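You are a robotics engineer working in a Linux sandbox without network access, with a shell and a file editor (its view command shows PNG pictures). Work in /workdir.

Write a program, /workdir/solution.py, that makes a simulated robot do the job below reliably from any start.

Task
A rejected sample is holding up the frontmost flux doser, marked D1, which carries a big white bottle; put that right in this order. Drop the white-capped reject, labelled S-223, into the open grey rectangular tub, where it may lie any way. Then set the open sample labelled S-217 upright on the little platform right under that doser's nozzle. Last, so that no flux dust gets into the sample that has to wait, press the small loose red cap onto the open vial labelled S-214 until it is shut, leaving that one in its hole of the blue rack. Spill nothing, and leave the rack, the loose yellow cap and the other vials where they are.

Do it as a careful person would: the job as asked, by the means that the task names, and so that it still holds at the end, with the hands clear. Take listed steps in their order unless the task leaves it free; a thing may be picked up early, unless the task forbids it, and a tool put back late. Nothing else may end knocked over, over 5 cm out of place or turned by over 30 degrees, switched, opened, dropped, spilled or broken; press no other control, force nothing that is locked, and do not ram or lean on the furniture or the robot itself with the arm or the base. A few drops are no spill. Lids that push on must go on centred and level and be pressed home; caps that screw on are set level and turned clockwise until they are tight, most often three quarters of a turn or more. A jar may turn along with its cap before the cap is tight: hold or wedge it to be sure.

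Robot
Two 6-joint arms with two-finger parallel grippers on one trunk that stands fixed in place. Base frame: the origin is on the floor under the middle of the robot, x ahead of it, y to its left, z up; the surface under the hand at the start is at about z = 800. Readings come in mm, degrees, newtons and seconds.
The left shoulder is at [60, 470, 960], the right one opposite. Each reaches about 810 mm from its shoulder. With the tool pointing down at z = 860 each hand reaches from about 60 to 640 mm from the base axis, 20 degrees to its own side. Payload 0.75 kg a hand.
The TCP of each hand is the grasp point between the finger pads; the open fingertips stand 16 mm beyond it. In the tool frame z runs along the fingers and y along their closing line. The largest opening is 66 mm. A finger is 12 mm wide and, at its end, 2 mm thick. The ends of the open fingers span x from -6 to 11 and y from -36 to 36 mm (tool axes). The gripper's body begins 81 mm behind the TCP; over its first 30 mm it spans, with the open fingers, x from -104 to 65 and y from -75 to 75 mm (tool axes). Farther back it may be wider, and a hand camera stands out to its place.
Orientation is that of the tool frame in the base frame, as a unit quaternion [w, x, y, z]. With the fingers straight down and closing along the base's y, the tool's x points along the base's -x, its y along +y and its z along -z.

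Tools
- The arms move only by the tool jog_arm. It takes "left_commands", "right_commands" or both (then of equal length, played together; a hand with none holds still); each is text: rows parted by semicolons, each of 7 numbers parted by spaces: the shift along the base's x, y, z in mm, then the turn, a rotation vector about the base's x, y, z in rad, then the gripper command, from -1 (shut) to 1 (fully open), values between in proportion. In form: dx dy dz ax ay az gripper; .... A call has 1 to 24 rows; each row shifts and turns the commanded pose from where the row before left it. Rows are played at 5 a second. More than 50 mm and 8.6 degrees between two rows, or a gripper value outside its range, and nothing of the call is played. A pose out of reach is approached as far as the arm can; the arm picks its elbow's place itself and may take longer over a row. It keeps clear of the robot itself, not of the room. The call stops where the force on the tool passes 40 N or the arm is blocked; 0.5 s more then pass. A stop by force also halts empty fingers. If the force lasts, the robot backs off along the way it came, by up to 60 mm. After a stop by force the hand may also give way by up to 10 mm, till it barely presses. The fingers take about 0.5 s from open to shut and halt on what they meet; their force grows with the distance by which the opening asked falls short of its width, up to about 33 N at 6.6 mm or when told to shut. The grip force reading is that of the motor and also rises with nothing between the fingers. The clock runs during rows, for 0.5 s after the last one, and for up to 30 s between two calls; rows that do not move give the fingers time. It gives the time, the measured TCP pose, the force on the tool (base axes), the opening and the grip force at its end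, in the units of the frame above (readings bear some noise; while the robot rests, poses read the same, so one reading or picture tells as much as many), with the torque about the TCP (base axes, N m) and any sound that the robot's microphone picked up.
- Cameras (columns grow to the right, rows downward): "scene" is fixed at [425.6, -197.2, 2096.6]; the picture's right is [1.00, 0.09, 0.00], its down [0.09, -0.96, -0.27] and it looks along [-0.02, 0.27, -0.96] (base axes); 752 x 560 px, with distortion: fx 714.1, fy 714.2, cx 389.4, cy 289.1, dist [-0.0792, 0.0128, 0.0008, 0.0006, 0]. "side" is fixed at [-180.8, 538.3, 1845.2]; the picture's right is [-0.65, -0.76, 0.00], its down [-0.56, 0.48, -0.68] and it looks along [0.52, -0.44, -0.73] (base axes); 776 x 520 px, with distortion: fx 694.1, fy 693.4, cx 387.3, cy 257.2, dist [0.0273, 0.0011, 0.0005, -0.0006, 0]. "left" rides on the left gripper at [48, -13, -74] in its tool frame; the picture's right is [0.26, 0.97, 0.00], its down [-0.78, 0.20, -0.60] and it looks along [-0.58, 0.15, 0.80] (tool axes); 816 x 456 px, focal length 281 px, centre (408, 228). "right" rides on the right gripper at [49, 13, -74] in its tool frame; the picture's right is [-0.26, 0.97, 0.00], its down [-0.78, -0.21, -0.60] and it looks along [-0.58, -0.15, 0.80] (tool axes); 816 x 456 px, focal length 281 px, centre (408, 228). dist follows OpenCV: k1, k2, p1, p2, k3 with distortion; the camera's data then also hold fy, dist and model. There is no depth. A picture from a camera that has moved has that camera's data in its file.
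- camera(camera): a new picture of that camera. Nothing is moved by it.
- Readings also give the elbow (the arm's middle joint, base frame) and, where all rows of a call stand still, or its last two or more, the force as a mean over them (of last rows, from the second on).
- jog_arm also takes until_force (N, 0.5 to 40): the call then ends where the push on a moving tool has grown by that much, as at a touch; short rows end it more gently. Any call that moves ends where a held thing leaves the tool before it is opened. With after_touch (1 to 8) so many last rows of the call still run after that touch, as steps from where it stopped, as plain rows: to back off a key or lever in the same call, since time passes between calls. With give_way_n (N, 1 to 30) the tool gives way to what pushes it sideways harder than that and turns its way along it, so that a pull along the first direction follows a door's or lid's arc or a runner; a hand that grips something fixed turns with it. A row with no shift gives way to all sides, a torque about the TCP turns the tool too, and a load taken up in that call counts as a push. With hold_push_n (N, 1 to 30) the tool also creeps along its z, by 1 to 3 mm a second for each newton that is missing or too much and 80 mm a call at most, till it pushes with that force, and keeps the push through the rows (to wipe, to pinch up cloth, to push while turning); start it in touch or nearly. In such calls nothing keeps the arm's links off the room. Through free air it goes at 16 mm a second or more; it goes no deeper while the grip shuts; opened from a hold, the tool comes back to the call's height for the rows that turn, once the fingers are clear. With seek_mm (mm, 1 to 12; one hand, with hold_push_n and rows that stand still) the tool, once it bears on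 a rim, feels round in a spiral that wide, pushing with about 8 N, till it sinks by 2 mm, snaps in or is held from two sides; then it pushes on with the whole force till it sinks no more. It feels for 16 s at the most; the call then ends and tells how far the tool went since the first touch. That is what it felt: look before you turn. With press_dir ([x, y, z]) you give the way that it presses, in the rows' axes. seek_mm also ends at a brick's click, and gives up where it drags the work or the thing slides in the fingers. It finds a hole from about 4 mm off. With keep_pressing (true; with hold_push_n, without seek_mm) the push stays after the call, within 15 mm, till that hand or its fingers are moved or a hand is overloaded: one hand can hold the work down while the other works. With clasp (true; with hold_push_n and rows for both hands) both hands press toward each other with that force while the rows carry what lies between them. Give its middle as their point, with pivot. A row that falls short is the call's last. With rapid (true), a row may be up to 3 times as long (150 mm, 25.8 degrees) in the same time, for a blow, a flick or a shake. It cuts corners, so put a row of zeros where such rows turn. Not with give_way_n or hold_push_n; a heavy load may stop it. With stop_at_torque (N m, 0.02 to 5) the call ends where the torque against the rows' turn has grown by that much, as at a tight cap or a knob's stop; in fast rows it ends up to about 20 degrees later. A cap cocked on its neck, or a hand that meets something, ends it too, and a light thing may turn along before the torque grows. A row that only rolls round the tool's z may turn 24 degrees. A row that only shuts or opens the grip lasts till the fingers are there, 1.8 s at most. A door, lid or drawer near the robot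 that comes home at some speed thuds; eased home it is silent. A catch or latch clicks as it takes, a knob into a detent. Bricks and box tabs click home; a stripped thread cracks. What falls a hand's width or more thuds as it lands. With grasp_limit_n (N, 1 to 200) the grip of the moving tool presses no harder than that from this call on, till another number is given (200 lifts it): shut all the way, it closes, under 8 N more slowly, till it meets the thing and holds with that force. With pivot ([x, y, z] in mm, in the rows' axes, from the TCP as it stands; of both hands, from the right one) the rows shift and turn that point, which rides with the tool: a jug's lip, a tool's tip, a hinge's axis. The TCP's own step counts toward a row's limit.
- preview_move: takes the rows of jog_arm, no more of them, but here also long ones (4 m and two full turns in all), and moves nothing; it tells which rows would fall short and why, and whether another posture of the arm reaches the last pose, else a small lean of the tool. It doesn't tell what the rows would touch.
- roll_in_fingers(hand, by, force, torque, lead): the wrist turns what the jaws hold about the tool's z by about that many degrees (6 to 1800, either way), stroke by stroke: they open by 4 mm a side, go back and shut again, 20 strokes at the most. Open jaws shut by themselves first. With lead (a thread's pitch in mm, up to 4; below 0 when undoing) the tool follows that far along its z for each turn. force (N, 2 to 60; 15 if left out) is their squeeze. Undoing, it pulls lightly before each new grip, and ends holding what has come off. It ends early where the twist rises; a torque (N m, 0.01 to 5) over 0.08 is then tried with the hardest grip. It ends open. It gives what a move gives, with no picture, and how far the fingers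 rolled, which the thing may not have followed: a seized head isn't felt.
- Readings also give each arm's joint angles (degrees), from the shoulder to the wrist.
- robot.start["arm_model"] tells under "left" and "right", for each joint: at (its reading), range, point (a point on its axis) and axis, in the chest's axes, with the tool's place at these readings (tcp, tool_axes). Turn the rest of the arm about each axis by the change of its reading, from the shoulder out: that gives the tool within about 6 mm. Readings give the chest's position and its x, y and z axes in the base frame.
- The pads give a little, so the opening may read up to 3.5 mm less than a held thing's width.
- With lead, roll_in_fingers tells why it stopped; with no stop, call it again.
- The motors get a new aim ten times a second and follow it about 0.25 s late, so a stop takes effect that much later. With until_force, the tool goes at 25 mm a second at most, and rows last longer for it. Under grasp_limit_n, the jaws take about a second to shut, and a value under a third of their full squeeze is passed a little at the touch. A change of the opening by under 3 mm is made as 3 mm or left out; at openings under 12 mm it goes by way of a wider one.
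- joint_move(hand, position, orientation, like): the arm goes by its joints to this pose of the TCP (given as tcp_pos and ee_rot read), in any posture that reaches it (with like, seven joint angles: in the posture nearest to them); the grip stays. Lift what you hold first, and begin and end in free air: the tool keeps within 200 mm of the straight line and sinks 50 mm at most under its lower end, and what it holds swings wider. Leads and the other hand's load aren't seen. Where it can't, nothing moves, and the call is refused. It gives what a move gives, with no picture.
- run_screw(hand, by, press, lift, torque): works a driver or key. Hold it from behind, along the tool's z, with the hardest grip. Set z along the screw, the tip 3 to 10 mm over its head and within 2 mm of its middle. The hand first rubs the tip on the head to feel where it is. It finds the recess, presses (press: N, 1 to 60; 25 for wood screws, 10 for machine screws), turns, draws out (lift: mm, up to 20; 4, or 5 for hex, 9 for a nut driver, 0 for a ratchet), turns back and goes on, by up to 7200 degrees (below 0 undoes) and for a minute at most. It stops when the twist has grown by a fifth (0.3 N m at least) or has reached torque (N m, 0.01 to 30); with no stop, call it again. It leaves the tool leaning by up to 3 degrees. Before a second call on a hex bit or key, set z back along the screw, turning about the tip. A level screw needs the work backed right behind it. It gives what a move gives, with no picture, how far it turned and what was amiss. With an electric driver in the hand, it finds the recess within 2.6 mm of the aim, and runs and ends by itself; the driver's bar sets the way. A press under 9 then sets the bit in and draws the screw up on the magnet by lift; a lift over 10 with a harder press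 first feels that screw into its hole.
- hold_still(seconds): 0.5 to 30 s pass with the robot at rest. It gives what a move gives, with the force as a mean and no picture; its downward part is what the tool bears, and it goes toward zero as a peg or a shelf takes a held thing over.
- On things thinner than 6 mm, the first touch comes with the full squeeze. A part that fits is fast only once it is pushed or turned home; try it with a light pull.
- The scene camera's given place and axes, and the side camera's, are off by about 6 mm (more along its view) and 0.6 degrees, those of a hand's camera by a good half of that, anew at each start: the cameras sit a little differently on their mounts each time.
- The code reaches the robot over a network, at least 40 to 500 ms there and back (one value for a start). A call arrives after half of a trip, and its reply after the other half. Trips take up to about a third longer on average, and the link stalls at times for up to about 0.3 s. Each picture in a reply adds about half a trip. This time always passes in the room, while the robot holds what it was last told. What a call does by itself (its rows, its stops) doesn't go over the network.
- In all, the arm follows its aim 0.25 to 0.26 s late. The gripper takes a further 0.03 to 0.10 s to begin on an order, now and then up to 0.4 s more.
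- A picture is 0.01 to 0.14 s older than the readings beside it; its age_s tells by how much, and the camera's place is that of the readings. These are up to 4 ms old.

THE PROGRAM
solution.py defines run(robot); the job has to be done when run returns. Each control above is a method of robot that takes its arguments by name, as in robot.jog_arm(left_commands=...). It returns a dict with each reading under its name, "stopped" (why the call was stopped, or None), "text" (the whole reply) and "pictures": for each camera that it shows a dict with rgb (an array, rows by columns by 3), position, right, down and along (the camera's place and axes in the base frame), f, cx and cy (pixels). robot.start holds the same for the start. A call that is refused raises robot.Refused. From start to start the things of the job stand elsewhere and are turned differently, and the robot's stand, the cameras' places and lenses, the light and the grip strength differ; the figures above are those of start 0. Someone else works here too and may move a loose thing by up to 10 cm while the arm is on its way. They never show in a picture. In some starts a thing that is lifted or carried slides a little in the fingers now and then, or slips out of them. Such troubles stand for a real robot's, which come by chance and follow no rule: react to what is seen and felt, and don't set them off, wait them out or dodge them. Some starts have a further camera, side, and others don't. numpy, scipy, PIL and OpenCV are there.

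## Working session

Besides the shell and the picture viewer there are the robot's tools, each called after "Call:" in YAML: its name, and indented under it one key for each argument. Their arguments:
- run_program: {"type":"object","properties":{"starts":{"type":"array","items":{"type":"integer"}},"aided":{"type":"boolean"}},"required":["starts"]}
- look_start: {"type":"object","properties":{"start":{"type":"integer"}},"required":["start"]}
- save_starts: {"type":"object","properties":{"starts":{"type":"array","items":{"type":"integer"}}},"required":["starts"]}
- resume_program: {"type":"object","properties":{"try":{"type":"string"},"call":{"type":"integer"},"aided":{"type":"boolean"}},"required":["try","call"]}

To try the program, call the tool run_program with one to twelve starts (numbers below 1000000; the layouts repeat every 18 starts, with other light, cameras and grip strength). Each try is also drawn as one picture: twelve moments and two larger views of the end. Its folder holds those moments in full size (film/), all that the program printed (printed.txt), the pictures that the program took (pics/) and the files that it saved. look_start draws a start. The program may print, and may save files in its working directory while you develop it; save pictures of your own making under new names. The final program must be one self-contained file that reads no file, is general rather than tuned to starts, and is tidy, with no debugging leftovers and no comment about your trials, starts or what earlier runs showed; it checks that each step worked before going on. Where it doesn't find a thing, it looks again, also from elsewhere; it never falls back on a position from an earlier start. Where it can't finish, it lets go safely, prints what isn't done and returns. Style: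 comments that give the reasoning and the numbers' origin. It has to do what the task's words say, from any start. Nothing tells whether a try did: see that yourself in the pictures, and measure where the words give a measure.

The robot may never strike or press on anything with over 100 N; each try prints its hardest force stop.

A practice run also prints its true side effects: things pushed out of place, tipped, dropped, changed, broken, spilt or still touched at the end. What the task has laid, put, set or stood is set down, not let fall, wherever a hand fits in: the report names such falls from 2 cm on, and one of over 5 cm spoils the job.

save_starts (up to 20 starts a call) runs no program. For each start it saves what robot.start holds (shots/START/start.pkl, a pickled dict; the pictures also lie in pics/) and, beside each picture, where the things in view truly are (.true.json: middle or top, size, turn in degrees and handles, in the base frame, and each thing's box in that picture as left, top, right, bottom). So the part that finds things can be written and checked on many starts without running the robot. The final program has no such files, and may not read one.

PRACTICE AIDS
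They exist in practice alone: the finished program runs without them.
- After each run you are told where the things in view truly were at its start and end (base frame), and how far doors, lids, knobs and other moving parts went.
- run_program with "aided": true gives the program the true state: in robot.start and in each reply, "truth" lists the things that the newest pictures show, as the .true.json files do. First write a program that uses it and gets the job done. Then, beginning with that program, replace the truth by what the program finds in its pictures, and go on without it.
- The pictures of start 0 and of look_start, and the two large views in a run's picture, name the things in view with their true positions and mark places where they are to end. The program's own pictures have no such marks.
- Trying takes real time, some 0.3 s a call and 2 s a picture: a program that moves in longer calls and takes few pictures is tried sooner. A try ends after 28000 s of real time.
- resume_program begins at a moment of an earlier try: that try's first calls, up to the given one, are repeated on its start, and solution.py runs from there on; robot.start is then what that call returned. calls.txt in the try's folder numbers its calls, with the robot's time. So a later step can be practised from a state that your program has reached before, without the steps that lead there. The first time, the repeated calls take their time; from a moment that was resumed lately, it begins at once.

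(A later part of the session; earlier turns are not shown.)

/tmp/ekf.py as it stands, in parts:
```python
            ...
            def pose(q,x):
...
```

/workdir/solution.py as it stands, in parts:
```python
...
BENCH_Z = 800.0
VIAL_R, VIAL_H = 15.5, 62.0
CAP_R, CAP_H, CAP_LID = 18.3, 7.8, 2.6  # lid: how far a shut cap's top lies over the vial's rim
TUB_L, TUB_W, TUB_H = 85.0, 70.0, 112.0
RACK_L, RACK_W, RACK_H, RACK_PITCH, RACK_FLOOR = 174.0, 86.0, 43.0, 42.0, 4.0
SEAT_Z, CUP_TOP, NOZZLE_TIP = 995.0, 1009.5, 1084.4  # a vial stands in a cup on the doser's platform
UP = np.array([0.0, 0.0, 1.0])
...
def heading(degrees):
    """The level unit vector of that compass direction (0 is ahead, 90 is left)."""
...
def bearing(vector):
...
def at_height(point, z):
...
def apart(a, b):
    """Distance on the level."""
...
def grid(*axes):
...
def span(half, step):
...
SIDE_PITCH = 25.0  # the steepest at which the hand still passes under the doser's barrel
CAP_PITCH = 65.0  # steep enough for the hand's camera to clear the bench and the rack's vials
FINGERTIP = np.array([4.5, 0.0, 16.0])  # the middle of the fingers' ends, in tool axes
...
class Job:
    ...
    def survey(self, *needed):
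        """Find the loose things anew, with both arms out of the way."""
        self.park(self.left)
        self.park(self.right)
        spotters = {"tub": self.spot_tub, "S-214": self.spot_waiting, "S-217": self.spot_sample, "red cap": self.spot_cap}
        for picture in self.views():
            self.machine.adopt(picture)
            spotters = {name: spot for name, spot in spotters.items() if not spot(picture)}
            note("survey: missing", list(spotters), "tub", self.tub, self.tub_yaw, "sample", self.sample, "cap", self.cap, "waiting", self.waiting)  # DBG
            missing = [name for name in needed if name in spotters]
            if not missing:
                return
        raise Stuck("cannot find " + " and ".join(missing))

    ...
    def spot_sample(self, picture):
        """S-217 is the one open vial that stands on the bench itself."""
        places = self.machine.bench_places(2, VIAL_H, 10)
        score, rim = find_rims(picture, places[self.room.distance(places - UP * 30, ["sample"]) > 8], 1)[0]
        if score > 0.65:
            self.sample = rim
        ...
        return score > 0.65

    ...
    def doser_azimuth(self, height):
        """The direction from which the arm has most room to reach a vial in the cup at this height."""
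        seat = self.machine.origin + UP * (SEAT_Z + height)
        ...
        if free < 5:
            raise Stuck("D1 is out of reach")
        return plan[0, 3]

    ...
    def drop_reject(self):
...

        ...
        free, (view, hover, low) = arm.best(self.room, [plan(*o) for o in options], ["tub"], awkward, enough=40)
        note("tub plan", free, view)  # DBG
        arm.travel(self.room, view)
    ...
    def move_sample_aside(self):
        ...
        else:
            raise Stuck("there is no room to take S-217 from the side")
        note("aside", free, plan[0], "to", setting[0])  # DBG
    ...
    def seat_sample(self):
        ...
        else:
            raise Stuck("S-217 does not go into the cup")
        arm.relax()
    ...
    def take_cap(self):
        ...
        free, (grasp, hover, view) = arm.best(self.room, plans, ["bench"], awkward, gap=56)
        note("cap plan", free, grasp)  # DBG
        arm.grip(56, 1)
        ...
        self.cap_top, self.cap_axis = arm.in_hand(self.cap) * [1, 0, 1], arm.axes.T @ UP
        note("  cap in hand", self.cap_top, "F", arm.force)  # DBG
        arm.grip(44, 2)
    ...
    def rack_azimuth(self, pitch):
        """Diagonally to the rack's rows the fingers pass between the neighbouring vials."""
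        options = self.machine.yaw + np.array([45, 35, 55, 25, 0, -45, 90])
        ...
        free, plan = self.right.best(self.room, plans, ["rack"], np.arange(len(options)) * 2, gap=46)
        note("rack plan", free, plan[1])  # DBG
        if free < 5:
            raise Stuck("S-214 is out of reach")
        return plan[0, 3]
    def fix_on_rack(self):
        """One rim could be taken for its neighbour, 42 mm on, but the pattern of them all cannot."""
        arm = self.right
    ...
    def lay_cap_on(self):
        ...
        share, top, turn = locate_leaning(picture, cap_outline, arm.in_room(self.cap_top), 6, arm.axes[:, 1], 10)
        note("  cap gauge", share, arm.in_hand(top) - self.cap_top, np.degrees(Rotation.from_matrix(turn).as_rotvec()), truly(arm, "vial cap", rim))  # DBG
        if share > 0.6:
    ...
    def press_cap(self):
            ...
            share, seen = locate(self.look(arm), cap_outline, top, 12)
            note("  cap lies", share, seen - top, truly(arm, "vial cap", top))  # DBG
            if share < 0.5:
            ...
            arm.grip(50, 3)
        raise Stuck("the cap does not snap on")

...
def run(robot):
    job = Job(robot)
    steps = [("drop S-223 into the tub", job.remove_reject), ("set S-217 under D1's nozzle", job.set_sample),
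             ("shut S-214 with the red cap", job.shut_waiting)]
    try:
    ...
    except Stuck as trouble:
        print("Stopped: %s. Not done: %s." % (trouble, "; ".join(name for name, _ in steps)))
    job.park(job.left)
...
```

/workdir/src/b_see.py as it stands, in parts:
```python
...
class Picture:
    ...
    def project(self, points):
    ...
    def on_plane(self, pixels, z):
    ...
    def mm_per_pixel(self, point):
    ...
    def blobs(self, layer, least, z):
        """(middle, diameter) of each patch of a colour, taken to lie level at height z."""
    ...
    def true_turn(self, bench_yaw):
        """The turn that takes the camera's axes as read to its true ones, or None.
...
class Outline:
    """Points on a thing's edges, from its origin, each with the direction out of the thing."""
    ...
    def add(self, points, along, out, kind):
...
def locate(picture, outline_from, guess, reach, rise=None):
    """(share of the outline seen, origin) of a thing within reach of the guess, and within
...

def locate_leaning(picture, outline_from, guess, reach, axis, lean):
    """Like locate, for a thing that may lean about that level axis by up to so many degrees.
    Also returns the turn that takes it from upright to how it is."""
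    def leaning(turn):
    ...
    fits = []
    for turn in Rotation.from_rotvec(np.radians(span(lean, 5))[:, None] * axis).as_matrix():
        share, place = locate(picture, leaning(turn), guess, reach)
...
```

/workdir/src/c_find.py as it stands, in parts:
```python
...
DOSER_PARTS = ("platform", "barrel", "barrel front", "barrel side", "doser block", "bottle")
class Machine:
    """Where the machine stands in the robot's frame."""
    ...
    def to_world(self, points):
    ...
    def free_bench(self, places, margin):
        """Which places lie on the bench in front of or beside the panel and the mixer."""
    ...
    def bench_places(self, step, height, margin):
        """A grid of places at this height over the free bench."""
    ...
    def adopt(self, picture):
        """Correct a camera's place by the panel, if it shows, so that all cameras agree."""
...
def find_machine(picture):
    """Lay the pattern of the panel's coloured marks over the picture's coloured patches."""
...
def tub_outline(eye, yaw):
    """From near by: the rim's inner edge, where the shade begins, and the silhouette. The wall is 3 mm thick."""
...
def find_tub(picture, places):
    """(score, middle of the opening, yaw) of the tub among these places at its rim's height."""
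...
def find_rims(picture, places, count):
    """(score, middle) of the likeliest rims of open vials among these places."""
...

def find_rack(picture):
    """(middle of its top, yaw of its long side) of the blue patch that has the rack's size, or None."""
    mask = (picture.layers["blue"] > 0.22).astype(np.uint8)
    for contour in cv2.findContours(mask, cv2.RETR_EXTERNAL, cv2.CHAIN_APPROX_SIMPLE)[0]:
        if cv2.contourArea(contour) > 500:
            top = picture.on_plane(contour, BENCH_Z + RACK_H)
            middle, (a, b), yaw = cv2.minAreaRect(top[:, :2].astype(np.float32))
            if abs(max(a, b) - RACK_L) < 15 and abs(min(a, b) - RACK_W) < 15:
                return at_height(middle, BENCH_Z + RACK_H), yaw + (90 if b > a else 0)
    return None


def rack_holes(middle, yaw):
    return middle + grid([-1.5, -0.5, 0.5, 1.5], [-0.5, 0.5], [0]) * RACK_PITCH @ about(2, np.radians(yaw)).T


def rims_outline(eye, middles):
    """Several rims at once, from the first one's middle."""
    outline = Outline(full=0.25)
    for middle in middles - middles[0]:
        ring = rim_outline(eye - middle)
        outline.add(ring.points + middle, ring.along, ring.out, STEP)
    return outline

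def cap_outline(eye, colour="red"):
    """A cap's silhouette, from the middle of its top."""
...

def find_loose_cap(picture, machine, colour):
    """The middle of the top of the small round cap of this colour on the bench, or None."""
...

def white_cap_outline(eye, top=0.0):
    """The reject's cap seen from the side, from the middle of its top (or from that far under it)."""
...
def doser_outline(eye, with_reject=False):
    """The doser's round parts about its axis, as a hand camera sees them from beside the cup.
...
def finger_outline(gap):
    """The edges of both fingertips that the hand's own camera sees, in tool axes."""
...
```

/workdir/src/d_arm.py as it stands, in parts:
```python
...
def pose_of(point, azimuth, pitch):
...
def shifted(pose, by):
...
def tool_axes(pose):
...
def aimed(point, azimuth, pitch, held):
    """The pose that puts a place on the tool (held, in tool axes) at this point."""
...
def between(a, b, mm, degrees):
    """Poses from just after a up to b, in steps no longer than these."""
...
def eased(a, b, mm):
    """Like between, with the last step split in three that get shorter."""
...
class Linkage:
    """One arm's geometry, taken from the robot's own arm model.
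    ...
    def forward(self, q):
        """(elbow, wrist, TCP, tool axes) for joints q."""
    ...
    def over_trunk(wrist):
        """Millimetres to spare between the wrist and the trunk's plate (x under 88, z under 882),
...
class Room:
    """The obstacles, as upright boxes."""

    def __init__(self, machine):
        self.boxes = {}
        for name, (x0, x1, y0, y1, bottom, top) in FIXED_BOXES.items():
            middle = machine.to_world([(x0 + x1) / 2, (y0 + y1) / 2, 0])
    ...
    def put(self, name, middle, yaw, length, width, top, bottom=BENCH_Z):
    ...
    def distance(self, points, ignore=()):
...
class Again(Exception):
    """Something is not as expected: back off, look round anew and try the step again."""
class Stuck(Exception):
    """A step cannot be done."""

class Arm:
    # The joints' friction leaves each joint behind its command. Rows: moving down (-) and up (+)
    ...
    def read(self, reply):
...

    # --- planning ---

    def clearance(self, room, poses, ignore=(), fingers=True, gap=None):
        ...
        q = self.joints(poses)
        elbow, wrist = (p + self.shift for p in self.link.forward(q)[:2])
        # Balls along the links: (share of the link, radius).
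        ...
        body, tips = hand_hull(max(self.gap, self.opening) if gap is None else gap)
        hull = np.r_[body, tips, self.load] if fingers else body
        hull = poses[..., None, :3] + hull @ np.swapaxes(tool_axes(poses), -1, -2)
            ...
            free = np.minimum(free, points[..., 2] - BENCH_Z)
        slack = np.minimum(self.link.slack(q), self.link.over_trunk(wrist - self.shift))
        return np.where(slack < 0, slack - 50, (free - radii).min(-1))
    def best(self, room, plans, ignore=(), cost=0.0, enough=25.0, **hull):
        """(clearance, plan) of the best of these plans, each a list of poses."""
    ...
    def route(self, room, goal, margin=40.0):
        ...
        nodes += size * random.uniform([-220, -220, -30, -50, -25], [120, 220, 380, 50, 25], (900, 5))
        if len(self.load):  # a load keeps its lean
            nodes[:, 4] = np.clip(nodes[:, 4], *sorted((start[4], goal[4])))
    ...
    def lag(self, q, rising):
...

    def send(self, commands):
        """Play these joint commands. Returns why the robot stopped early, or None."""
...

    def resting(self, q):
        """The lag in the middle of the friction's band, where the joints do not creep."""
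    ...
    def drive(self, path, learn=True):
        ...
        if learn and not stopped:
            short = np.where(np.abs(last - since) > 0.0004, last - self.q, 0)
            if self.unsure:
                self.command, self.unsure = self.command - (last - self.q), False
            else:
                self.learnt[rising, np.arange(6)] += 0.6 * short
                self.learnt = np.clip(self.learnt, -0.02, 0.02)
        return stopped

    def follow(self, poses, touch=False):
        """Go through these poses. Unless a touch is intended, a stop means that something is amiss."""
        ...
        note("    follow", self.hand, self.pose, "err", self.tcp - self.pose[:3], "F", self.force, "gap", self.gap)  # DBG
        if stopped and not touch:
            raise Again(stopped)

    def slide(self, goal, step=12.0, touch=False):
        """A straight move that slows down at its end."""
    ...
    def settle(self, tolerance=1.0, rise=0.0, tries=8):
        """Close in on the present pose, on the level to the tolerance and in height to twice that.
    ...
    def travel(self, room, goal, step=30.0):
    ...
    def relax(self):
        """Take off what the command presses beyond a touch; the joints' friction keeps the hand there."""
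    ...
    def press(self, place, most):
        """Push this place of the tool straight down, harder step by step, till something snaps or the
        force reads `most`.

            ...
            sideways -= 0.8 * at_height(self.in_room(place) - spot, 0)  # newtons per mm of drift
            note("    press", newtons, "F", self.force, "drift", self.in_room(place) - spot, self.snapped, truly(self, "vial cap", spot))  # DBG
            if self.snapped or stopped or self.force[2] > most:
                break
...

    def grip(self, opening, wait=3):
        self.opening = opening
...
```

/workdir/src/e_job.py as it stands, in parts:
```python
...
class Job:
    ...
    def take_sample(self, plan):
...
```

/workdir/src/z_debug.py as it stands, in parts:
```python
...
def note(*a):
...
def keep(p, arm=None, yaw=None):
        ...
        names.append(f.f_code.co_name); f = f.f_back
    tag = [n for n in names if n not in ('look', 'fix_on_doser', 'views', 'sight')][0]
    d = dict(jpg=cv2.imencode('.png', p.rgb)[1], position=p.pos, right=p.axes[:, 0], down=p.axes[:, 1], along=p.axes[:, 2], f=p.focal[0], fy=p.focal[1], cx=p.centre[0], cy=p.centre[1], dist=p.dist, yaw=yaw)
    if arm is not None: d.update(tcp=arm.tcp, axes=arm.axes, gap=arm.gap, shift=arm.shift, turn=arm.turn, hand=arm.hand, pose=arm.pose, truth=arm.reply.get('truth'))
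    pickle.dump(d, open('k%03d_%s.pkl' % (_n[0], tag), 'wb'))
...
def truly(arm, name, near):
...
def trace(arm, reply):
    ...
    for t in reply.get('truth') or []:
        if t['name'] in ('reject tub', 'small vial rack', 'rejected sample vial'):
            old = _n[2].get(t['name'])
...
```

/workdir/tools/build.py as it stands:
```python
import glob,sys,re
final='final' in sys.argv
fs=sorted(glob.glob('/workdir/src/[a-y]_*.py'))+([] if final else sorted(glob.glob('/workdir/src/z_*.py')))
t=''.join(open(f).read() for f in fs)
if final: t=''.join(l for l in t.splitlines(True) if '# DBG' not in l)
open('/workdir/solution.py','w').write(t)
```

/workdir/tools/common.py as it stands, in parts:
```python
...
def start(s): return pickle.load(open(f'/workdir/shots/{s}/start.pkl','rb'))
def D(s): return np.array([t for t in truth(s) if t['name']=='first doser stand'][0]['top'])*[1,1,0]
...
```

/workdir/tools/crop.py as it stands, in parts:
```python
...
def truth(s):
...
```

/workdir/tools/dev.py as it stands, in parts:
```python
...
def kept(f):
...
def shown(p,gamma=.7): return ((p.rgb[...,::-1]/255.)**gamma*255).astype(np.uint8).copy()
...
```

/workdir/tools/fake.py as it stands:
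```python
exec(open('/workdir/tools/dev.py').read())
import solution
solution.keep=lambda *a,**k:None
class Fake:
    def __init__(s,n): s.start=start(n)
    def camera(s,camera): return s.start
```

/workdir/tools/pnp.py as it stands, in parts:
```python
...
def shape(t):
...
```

View /workdir/view/a.png

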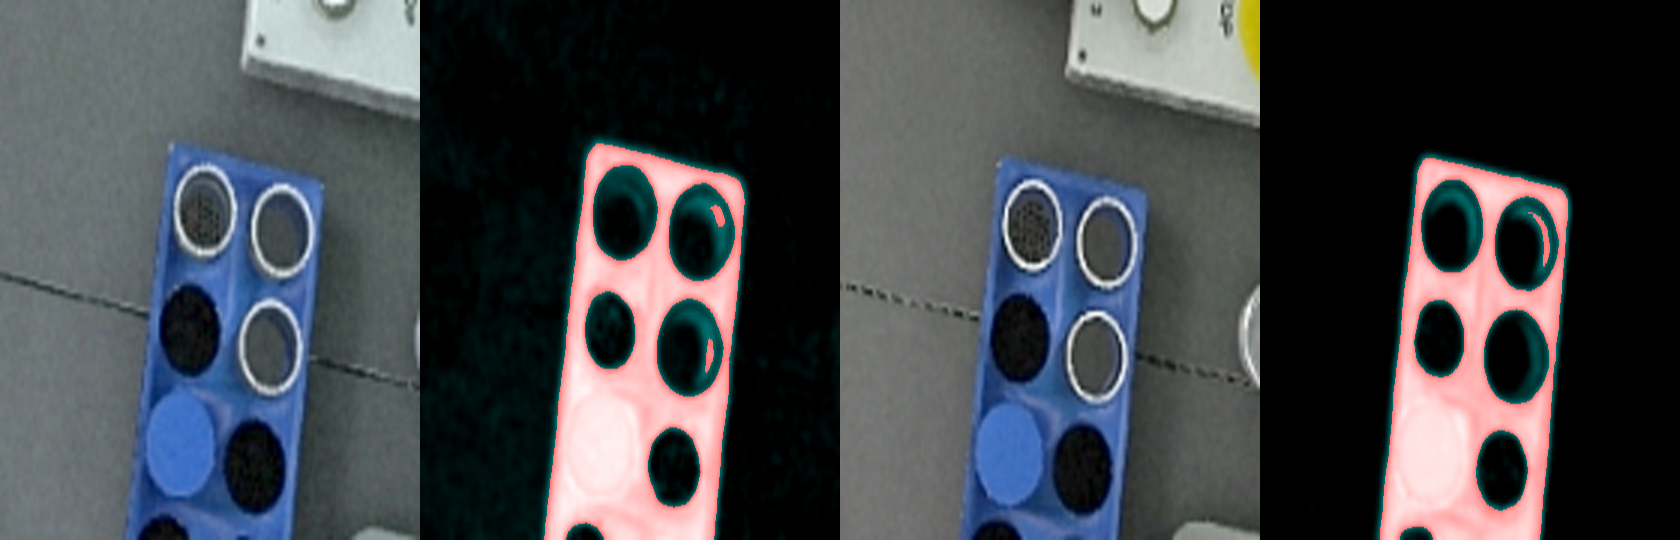

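```bash
cd /workdir; python3 - <<'E'
exec(open('/workdir/tools/dev.py').read())
rows=[]
for s in range(58):
    st=start(s); p=Picture(st['pictures']['scene']); h,w=p.rgb.shape[:2]; T=truth(s)
    def margin(c):
        u=p.project(np.array(c,float)); return min(u[0],u[1],w-u[0],h-u[1])*p.mm_per_pixel(np.array(c,float))
    d=D(s); m=Machine(d,0)
    vs=sorted([t['centre'] for t in T if t['name']=='sample vial'],key=lambda c:c[1])
    rows.append((s,len(vs),margin(np.add(vs[0],[0,0,31])),margin(np.add(vs[0],[21,-147,8])),margin(np.add(vs[-1],[0,0,31])),margin(m.to_world([-96.5,-389.8,851])),margin(m.to_world([-97.7,-108.9,856])),'side' in st['pictures'],find_rack(p) is not None,find_machine(p) is not None))
R=np.array(rows,float); print('min',R.min(0)); print('mean',R.mean(0)); print(R[np.argsort(R[:,2])[:5]])
E
grep -h -E "^ *[0-9]+ +gauge" runs/019*/notes.txt | sed 's/.*gauge //; s/foot \[.*lean/lean/; s/foot z.*//; s/[][]/ /g' | awk '{m=sqrt($3^2+$4^2+$5^2); if (m>3 || $1<0.72 || $7>2 || $7<-2) print}' | head -20; grep -h -E "lifted|seated|AGAIN|!!" runs/019*/notes.txt | grep -v "S-217 is not" | sed "s/('rejected sample vial', //" | sort -k2,2 | cut -c1-100 | head -50
```

```text
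min [  0.    2.  141.3 -19.8 310.1 193.6 232.    1.    0.    1. ]
mean [ 28.5   2.  339.4 236.2 465.8 364.8 437.    1.    0.9   1. ]
[[ 41.    2.  141.3 -19.8 488.3 253.1 447.3   1.    1.    1. ]
 [ 35.    2.  147.9  -8.8 523.5 261.9 445.    1.    1.    1. ]
 [ 39.    2.  166.2  14.7 519.3 280.  470.5   1.    1.    1. ]
 [ 21.    2.  168.   16.3 545.7 259.8 483.5   1.    1.    1. ]
 [ 22.    2.  169.6  34.6 375.1 193.6 378.5   1.    1.    1. ]]
0.47 top  -0.6 -1.8  2.3  lean -4.41 
0.51 top  -12.2   2.1  15.   lean -2.53 
0.40 top   3.7 -0.1 -7.   lean -2.45 
0.45 top  -22.2  -0.2  28.3  lean -14.65 
0.75 top  -4.8 -0.1  2.6  lean 0.61 
0.88 top   3.7 -0.2 -4.   lean -0.43 
0.62 top  -0.1  0.6  1.4  lean 0.48 
0.64 top  -10.4   0.5  14.3  lean 2.64 
0.37 top  -4.6 -1.   5.3  lean 6.01 
0.41 top  -14.2   1.7  16.   lean -17.53 
0.80 top   2.3 -0.9 -2.8  lean -0.31 
0.66 top  -0.2  0.6 -0.1  lean -0.01 
0.66 top  -0.2  0.7 -0.1  lean 0.03 
0.51 top  -1.8 -0.5 -4.1  lean 0.03 
0.49 top  -11.6   4.9   6.8  lean 1.99 
0.42 top  -2.5 -1.8 -9.7  lean 4.60 
0.83 top  -8.1 -0.  -6.8  lean -1.84 
0.29 top  -3.8 -1.4  3.4  lean 8.17 
0.37 top  -3.4 -1.9  2.2  lean 10.53 
0.90 top  -1.4  0.2 -1.6  lean 2.35 
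 43   !! heard: thud
 44   !! heard: thud
 51   !! heard: thud
 52   !! heard: thud
 55   !! heard: thud
 55   !! heard: thud
 60   !! heard: thud
158   !! heard: snap
191   !! heard: snap
195   !! heard: snap
204   !! heard: snap
219   !! heard: snap
240   !! heard: snap
249   !! heard: snap
 25   lifted 0.76 19.72 [32.2  0.2 21.8] [704.0, 425.0, 1045.0], 0)
 28   lifted 0.76 23.53 [32.2  0.5 20.3] [706.0, 319.0, 1048.0], 1)
 28   lifted 0.79 18.81 [33.4  0.7 19.3] [705.0, 319.0, 1045.0], 0)
 28   lifted 0.93 26.80 [34.1  0.4 20.9] [707.0, 317.0, 1051.0], 1)
 29   lifted 0.82 25.17 [33.5 -0.1 20.6] [756.0, 472.0, 1051.0], 1)
 31   lifted 0.79 26.94 [31.2 -0.5 23.1] [706.0, 319.0, 1051.0], 1)
 32   lifted 0.91 19.16 [33.9  0.4 20.5] [706.0, 219.0, 1045.0], 0)
 34   lifted 0.76 18.67 [34.8 -0.4 18.2] [705.0, 270.0, 1045.0], 0)
 36   lifted 0.86 14.38 [32.8  1.1 19.4] [704.0, 322.0, 1040.0], 1)
 36   lifted 0.91 15.08 [32.5  0.7 21.3] [705.0, 322.0, 1040.0], 1)
 36   lifted 0.97 18.16 [33.9  0.1 19.5] [705.0, 221.0, 1044.0], 0)
 38   lifted 0.94 18.03 [32.2  0.2 21. ] [706.0, 220.0, 1043.0], 1)
 38   lifted 0.94 19.38 [32.   0.7 21.4] [704.0, 324.0, 1044.0], 1)
 39   lifted 0.92 16.85 [33.6  0.4 18.1] [703.0, 323.0, 1043.0], 1)
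 95   seated 0.74 [   0.7    3.4 1057.3]
110   seated 0.86 [   2.2    2.5 1057.1]
117   seated 0.82 [   2.4    2.1 1057.4]
123   seated 0.85 [   0.6    1.5 1057.2]
124   seated 0.81 [  -2.8    0.5 1056.6]
138   seated 0.75 [   1.7    2.7 1057.2]
140   seated 0.83 [   0.8    1.6 1057.1]
147   seated 0.87 [   1.2    2.  1056.9]
149   seated 0.84 [  -2.3    0.9 1056.4]
155   seated 0.82 [  -1.2    1.4 1057. ]
232 AGAIN the fingers missed the cap 50.50 0.00
329 AGAIN the cap is not on S-214 50.30 50.30
354 AGAIN the red cap is not where it was 50.30 56.20
446 AGAIN the cap is not on S-214 50.50 50.20
513 AGAIN the fingers missed the cap 50.50 0.00
```

```bash
cd /workdir; for r in runs/019*; do echo "${r#*start}:" $(grep -h -E "^ *[0-9]+ +(gauge|picture)" $r/notes.txt | awk '/picture/{p=$3 substr($4,1,1)} /gauge/{print p, $0}' | sed 's/ *[0-9]* *gauge//; s/foot \[.*lean/L/; s/foot z.*/|/; s/top//; s/  */ /g'); done | cut -c1-330
```

```text
18000: 12t 0.47 [-0.6 -1.8 2.3] L -4.41 | 12t 0.51 [-12.2 2.1 15. ] L -2.53 | 14m 0.82 [ 1.8 0.2 -1.5] L -0.41 | 15m 0.87 [-0.7 0.1 0.8] L 0.18 | 16m 0.84 [ 0.3 -0.4 -0.7] L -0.34 | 17m 0.85 [ 0.4 0.4 -0.6] L 0.24 | 18m 0.87 [-0.6 -0.1 0.7] L -0.18 | 19m 0.88 [-0.2 0.1 -0. ] L -0.03 |
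18667: 11t 0.96 [1. 0.1 0.1] L 0.10 | 15t 0.40 [ 3.7 -0.1 -7. ] L -2.45 | 15t 0.45 [-22.2 -0.2 28.3] L -14.65 | 17m 0.89 [-0.3 0.5 -2. ] L -0.44 | 18m 0.91 [-0.3 -0.2 -0. ] L -0.03 | 19m 0.87 [ 0.2 0.2 -0.2] L 0.16 |
19334: 11t 0.75 [-4.8 -0.1 2.6] L 0.61 | 13m 0.88 [ 3.7 -0.2 -4. ] L -0.43 | 14m 0.94 [-0.1 0.5 0. ] L 0.07 | 15m 0.91 [ 0.1 -0.3 -0.2] L 0.10 |
20001: 11t 0.62 [-0.1 0.6 1.4] L 0.48 | 11t 0.64 [-10.4 0.5 14.3] L 2.64 | 13m 0.87 [ 1.8 -0.1 -0.2] L 0.17 | 14m 0.85 [ 0.1 -0.3 -0.8] L -0.28 | 15m 0.86 [-0.3 0.5 0.8] L 0.15 |
20668: 11t 0.37 [-4.6 -1. 5.3] L 6.01 | 11t 0.41 [-14.2 1.7 16. ] L -17.53 | 13m 0.85 [-0.1 0.3 -0.9] L -0.75 | 14m 0.89 [-0.3 -0.2 0.2] L 0.34 | 15m 0.88 [ 0.2 0.1 -0. ] L 0.09 |
21335: 11t 0.74 [-0.5 -0.1 0.9] L 0.51 | 13m 0.80 [ 2.3 -0.9 -2.8] L -0.31 | 14m 0.85 [ 0.4 -0. -0.5] L -0.39 | 15m 0.83 [-0.7 0.5 1.1] L 0.36 | 16m 0.83 [-0. 0. 0.1] L -0.02 | 17m 0.85 [-0.6 -0.1 0.9] L 0.29 | 18m 0.84 [ 0.9 -0.6 -1.1] L -0.27 | 19m 0.86 [-0.3 0.3 0.1] L 0.31 | 20m 0.85 [ 0.3 -0.3 -0.6] L -0.26 | 21m 0.85 [-0.6
22002: 12t 0.80 [ 1.6 -0.5 -0.9] L 0.56 | 14m 0.85 [ 0.5 -0.4 -0.6] L -0.18 | 15m 0.90 [ 0.1 -0.1 0.2] L -0.01 | 16m 0.91 [0. 0.4 0. ] L 0.13 |
22669: 11t 0.93 [ 0.1 -0. -1. ] L 0.55 | 15t 0.66 [-0.2 0.6 -0.1] L -0.01 | 15t 0.66 [-0.2 0.7 -0.1] L 0.03 | 17m 0.84 [ 0.5 1.7 -1.1] L -0.16 | 18m 0.85 [ 0.1 -0.8 0.3] L 0.33 | 19m 0.81 [ 0.7 -0.5 -1. ] L -0.30 |
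23336:
26004:
27338: 11t 0.51 [-1.8 -0.5 -4.1] L 0.03 | 11t 0.49 [-11.6 4.9 6.8] L 1.99 | 13m 0.42 [-2.5 -1.8 -9.7] L 4.60 | 13m 0.83 [-8.1 -0. -6.8] L -1.84 | 14m 0.89 [-0.6 0.4 0.3] L 0.38 | 15m 0.86 [-0.1 -0.2 0.3] L 0.21 |
28005: 11t 0.29 [-3.8 -1.4 3.4] L 8.17 | 11t 0.37 [-3.4 -1.9 2.2] L 10.53 | 13m 0.90 [-1.4 0.2 -1.6] L 2.35 | 14m 0.90 [ 0.4 -0.1 -0.2] L 0.14 | 15m 0.90 [-0.3 -0. -0.2] L -0.03 | 16m 0.93 [-0.1 0.1 0.1] L -0.10 | 17m 0.93 [ 0.2 -0. 0.1] L 0.31 |
```

```bash
cd /workdir; awk '/side plan/{n++} n>=1' runs/019_start27338/notes.txt | grep -v -E "picture|fing|fix " | head -16 | cut -c1-170; python3 - <<'E'
exec(open('/workdir/tools/dev.py').read())
ims=[]
for f in sorted(glob.glob('runs/019_start27338/k*take_sample.pkl'))+sorted(glob.glob('runs/019_start28005/k*take_sample.pkl'))[-1:]:
    p,d=kept(f); t=min([t for t in d['truth'] if t['name']=='sample vial'],key=lambda t:np.linalg.norm(t['centre']-d['tcp'])); print(d['tcp'],t['centre'],t['tilt'])
    ims.append(shown(p)[:,200:620])
cv2.imwrite('view/a.png',np.hstack(ims))
E
```

```text
 69 side plan 38.39 [364.3  25.1 848.  -90.   25. ]
 79     follow left [364.3  78.9 930.9 -90.   50. ] err [-2.2  1.8 -3.1] F [-10.5   9.1   0.6] gap 55.80
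 79     turn [ 1.4 -1.7 -3.9]
 79   sight S-217 1.00 [4.3 1.3 3.2]
 84     follow left [364.3  25.1 903.  -90.   25. ] err [-0.  -0.3 -0.7] F [-7.3  7.4  4.4] gap 55.80
 84     turn [ 0.3 -2.3 -3.8]
 84   sight S-217 0.93 [-1.6  1.5 -3.7]
 88     follow left [364.3  25.1 848.  -90.   25. ] err [-0.6 -0.4 -1.1] F [-8.1  7.4  6.3] gap 55.80
 93     follow left [364.3  25.1 878.  -90.   25. ] err [-1.2 -1.2 -0.4] F [ 9.  -7.4 -9.1] gap 28.90
 93     turn [ 0.1 -2.3 -3.7]
 93   gauge 0.51 top [-1.8 -0.5 -4.1] foot [-1.8 -0.8 -4.1] lean 0.03 foot z 834.03
 93   gauge 0.49 top [-11.6   4.9   6.8] foot [-10.7   4.6   4.8] lean 1.99 foot z 838.44
 93 doser plan 32.01 [ 695.8  223.1 1043.    20.1   25. ]
114     follow left [ 630.4  199.2 1062.9   20.1   24.9] err [-0.1 -2.9 -1.1] F [-18.6  15.8  -4.7] gap 28.50
114     turn [ 3.7 -0.5 -0.5]
114   sight D1 0.71 [  3.4 -13.5  -0.2]
[362.1  80.8 927.8] [372.0, 17.0, 831.0] 0
[364.3  24.8 902.3] [372.0, 17.0, 831.0] 0
[363.1  23.9 877.6] [371.0, 16.0, 866.0] 1
[291.8  90.  876.2] [285.0, 86.0, 860.0] 1
```

View /workdir/view/a.png

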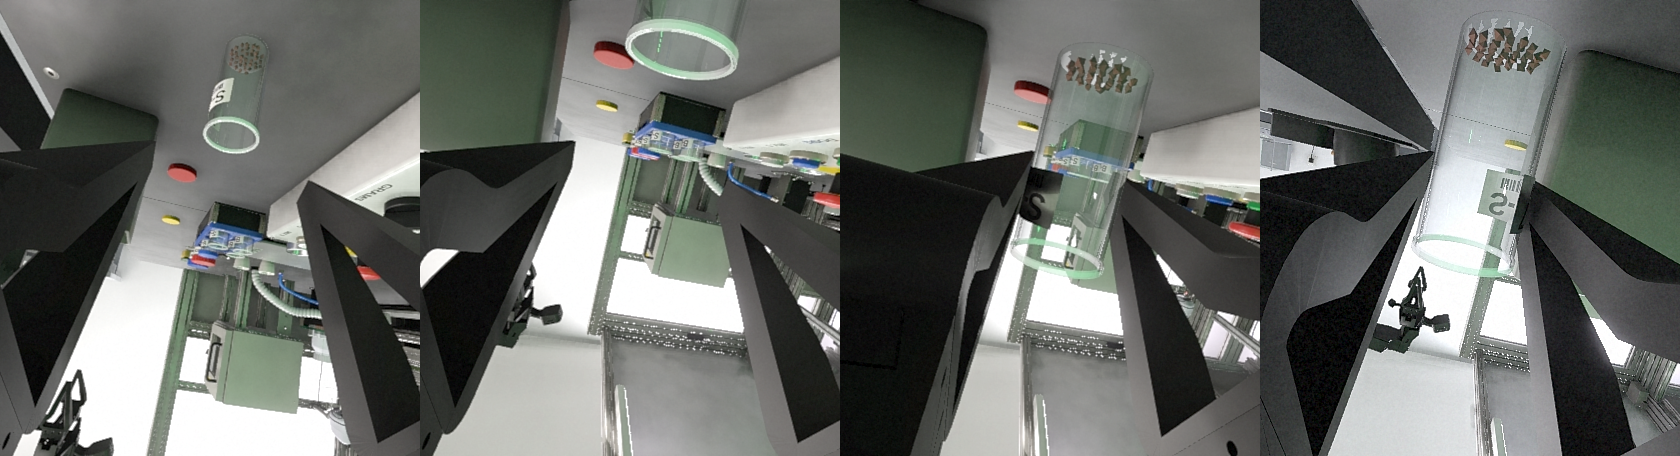

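```bash
cd /workdir; cp -r src old/src_v1; python3 - <<'E'
s=open('src/d_arm.py').read()

# Room without a machine at first
s=s.replace('''    def __init__(self, machine):
        self.boxes = {}
        for name,''','''    def __init__(self):
        self.boxes = {}

    def put_machine(self, machine):
        for name,''')

a=s.index("class Arm:"); b=s.index("    # --- planning ---")
s=s[:a]+'''class Held:
    """A round thing in the fingers: the middle of its underside and its axis, in tool axes."""

    def __init__(self, name, width, height, foot, axis):
        self.name, self.width, self.height, self.foot, self.axis = name, width, height, foot, axis

    @property
    def top(self):
        return self.foot + self.axis * self.height

    @property
    def pitch(self):
        """The tool's pitch at which the thing is upright."""
        return float(np.degrees(np.arctan2(-self.axis[2], -self.axis[0])))

    def upright(self, foot, azimuth):
        """The pose that stands the thing upright on this point."""
        return aimed(foot, azimuth, self.pitch, self.foot)

    def hull(self):
        frame = np.array([np.cross(self.axis, [0, 1, 0]), (0, 1, 0), self.axis])
        return self.foot + grid([-CAP_R, CAP_R], [-CAP_R, CAP_R], np.linspace(0, self.height, 3)) @ frame


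class Arm:
    # The joints' friction leaves each joint behind its command. Rows: moving down (-) and up (+)
    # in angle; in degrees, as measured in slow steps. The shoulder's share when it lifts the arm
    # grows with the reach, and is added in lag().
    LAG = np.radians([[-0.05, 0.0, -0.6, -0.15, -0.25, 0.0], [0.15, -0.1, -0.1, 0.15, 0.1, 0.15]])
    LIFT_LAG = np.radians(0.0048)  # per mm of reach
    STIFFNESS = np.array([170, 170, 330, 100, 110, 100])  # N m per rad, from pushes on the bench
    # The readings' errors are followed by a Kalman filter. Its state: the six joints' offsets
    # (degrees), then a shift (mm) and a turn (degrees) for the rest, which is mostly the fixed
    # camera's error. These are their spreads before anything has been seen.
    FIRST_DOUBT = np.array([0.8, 0.6, 0.8, 2.4, 1.5, 2.2, 10, 10, 4, 0.3, 0.3, 0.5])
    OPEN = 66.0

    def __init__(self, robot, hand):
        self.robot, self.hand = robot, hand
        self.link = Linkage(robot.start, hand)
        self.errors, self.doubt = np.zeros(12), np.diag(self.FIRST_DOUBT ** 2)
        self.learnt = np.zeros((2, 6))  # what this arm's lag has beyond LAG
        self.rising = np.ones(6, int)
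        self.opening = self.OPEN
        self.held = None
        self.way_out = []  # poses that lead back into free air, the first one last
        self.mounts = []  # the camera's errors of place, as pictures of the fingers have shown them
        self.snapped = False
        self.read(robot.start)
        self.last_look = self.q
        self.command = None  # the joint angles that the robot aims at, once they are known
        self.pose = pose_of(self.tcp, bearing(self.axes[:, 1]) - 90, 90)
        self.gauge_camera(robot.start["pictures"][hand])

    def read(self, reply):
        w, x, y, z = reply[self.hand + "_ee_rot"]
        self.read_tcp = np.array(reply[self.hand + "_tcp_pos"], float)
        self.read_axes = Rotation.from_quat([x, y, z, w]).as_matrix()
        self.q = self.link.inverse(self.read_tcp, self.read_axes)
        self.read_joints = list(reply[self.hand + "_joint angles"])
        self.gap = reply[self.hand + "_finger_gap"]
        self.force = np.array(reply[self.hand + "_wrist_force"], float)
        self.snapped |= any("heard" in line and "snap" in line for line in reply["text"].splitlines())
        self.reply = reply  # DBG

    def true_pose(self, errors):
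        """(TCP, tool axes) if the readings have these errors."""
        tcp, axes = self.link.forward(self.q + np.radians(errors[..., :6]))[2:]
        return tcp + errors[..., 6:9], Rotation.from_rotvec(errors[..., 9:], degrees=True).as_matrix() @ axes

    def joints(self, poses):
        """The joints' readings at which the tool truly has these poses."""
        turn = Rotation.from_rotvec(self.errors[9:], degrees=True).as_matrix()
        q = self.link.inverse(poses[..., :3] - self.errors[6:9], turn.T @ tool_axes(poses))
        return q - np.radians(self.errors[:6])

    @property
    def tcp(self):
        return self.true_pose(self.errors)[0]

    @property
    def axes(self):
        return self.true_pose(self.errors)[1]

    @property
    def here(self):
        """The pose that the hand is at."""
        azimuth = self.pose[3] + (bearing(self.axes[:, 1]) - 90 - self.pose[3] + 180) % 360 - 180
        fingers = self.axes[:, 2]
        return pose_of(self.tcp, azimuth, np.degrees(np.arctan2(-fingers[2], fingers @ heading(azimuth))))

    def in_room(self, place):
        return self.tcp + self.axes @ place

    def in_hand(self, point):
        return self.axes.T @ (point - self.tcp)

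    # --- seeing ---

    def slopes(self):
        """How the TCP (rows 0 to 2) and the tool's turn (rows 3 to 5) change with each of the errors."""
        tcp, axes = self.true_pose(self.errors + np.eye(12) * 1e-3)
        return np.c_[tcp - self.tcp, Rotation.from_matrix(axes @ self.axes.T).as_rotvec(degrees=True)].T * 1e3

    def believe(self, slopes, surprise, noise, gate=np.inf):
        """Take a measurement into the filter, unless it is more than `gate` spreads off."""
        inverse = np.linalg.inv(slopes @ self.doubt @ slopes.T + np.eye(3) * noise ** 2)
        if surprise @ inverse @ surprise > gate ** 2:
            return False
        gain = self.doubt @ slopes.T @ inverse
        self.errors, self.doubt = self.errors + gain @ surprise, self.doubt - gain @ slopes @ self.doubt
        return True

    def unsettle(self, mm, degrees):
        """Grow less sure of the hand's place and turn. Heights are known better than the rest."""
        self.doubt = self.doubt + np.diag(np.r_[np.zeros(6), mm, mm, 0.6 * mm, degrees, degrees, degrees] ** 2)

    def spread(self):
        """How far the TCP may be from where it is believed, in mm (one standard deviation)."""
        slopes = self.slopes()[:3]
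        return float(np.sqrt(np.linalg.eigvalsh(slopes @ self.doubt @ slopes.T).max()))

    def gauge_camera(self, data):
        """The camera sits some millimetres off its given place: the open fingers show how."""
        if self.gap > 45 and len(self.mounts) < 7:
            picture = Picture(data)
            picture.pos = self.read_axes.T @ (picture.pos - self.read_tcp)
            picture.axes = self.read_axes.T @ picture.axes
            share, offset = locate(picture, lambda eye: finger_outline(self.gap), np.zeros(3), 10)
            note("    fingers", self.hand, share, offset)  # DBG
            if share > 0.8:
                self.mounts.append(offset)

    def look(self, bench_yaw):
        """A picture from this hand, with the camera's true place and axes."""
        data = self.robot.camera(camera=self.hand)["pictures"][self.hand]
        self.gauge_camera(data)
        picture = Picture(data)
        # Joint offsets leave some 4 mm and a quarter of a degree unexplained after a long move.
        moved = min(np.degrees(np.linalg.norm(self.q - self.last_look)), 60)
        self.unsettle(0.5 + 0.06 * moved, 0.03 + 0.004 * moved)
        self.last_look = self.q
        turn = picture.true_turn(bench_yaw)
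        if turn is not None:
            surprise = Rotation.from_matrix(turn @ self.read_axes @ self.axes.T).as_rotvec(degrees=True)
            if not self.believe(self.slopes()[3:], surprise, 0.15, gate=5):
                note("    OUTLIER", surprise)  # DBG
                self.unsettle(0, 0.3)  # slanted edges can mislead; if it keeps coming, it is true
        mount = np.median(self.mounts, 0) if self.mounts else 0
        picture.pos = self.in_room(self.read_axes.T @ (picture.pos - self.read_tcp) - mount)
        picture.axes = self.axes @ self.read_axes.T @ picture.axes
        note("    turn", None if turn is None else surprise)  # DBG
        keep(picture, self, bench_yaw)  # DBG
        return picture

    def fix(self, picture, by):
        """The picture showed a thing of known place so far off: the hand is the other way."""
        eye, axes = self.in_hand(picture.pos), self.axes.T @ picture.axes
        self.believe(self.slopes()[:3], -by, 0.2)
        picture.pos, picture.axes = self.in_room(eye), self.axes @ axes
        note("    fix", by, "errors", self.errors)  # DBG

'''+s[b:]

s=s.replace('''        elbow, wrist = (p + self.shift for p in self.link.forward(q)[:2])''','''        elbow, wrist = (p + self.errors[6:9] for p in self.link.forward(q + np.radians(self.errors[:6]))[:2])''')
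s=s.replace('''        hull = np.r_[body, tips, self.load] if fingers else body''','''        hull = np.vstack([body] + [tips] * fingers + ([self.held.hull()] if fingers and self.held else []))''')
s=s.replace("self.link.over_trunk(wrist - self.shift))","self.link.over_trunk(self.link.forward(q)[1]))")
s=s.replace("        if len(self.load):  # a load keeps its lean","        if self.held:  # it keeps its lean")

a=s.index("    def send(self"); b=s.index("    def resting(")
s=s[:a]+'''    def anchor(self):
        """Make the robot's command known. Rows only shift it, and at the start and after a stop it
        lies up to a centimetre from the readings; a joint move to the present pose pins it."""
        self.command = self.q + self.resting(self.q)
        tcp, axes = self.link.forward(self.command)[2:]
        x, y, z, w = Rotation.from_matrix(axes).as_quat().tolist()
        try:
            self.read(self.robot.joint_move(hand=self.hand, position=tcp.tolist(), orientation=[w, x, y, z],
                                            like=self.read_joints))
        except self.robot.Refused:
            note("REFUSED anchor")  # DBG
            pass  # then the offset is learnt along with the lag

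    def send(self, commands):
        """Play these joint commands. Returns why the robot stopped early, or None."""
        rows = self.rows(commands)
        for k in range(0, len(rows), 24):
            call = rows[k:k + 24]
            reply = self.robot.jog_arm(**{self.hand + "_commands": ";".join(text for text, _ in call)})
            self.read(reply)
            self.command = call[-1][1]
            trace(self, reply)  # DBG
            if reply["stopped"] or "out of reach" in reply["text"]:
                note("stopped", reply["stopped"], [l for l in reply["text"].splitlines() if "reach" in l])  # DBG
                self.anchor()
                return reply["stopped"] or "out of reach"
        return None

'''+s[b:]
s=s.replace('''            short = np.where(np.abs(last - since) > 0.0004, last - self.q, 0)
            if self.unsure:
                self.command, self.unsure = self.command - (last - self.q), False
            else:
                self.learnt[rising, np.arange(6)] += 0.6 * short
                self.learnt = np.clip(self.learnt, -0.02, 0.02)
''','''            self.learnt[rising, np.arange(6)] += 0.6 * np.where(np.abs(last - since) > 0.0004, last - self.q, 0)
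            self.learnt = np.clip(self.learnt, -0.025, 0.025)
''')
s=s.replace('''        if stopped and not touch:
            raise Again(stopped)

    def slide''','''        self.check_hold()
        if stopped and not touch:
            raise Again(stopped)

    def slide''')
s=s.replace('''        self.command = None  # the joint angles that the robot aims at, once they are known
''','''        self.command = self.q  # the joint angles that the robot aims at
''')
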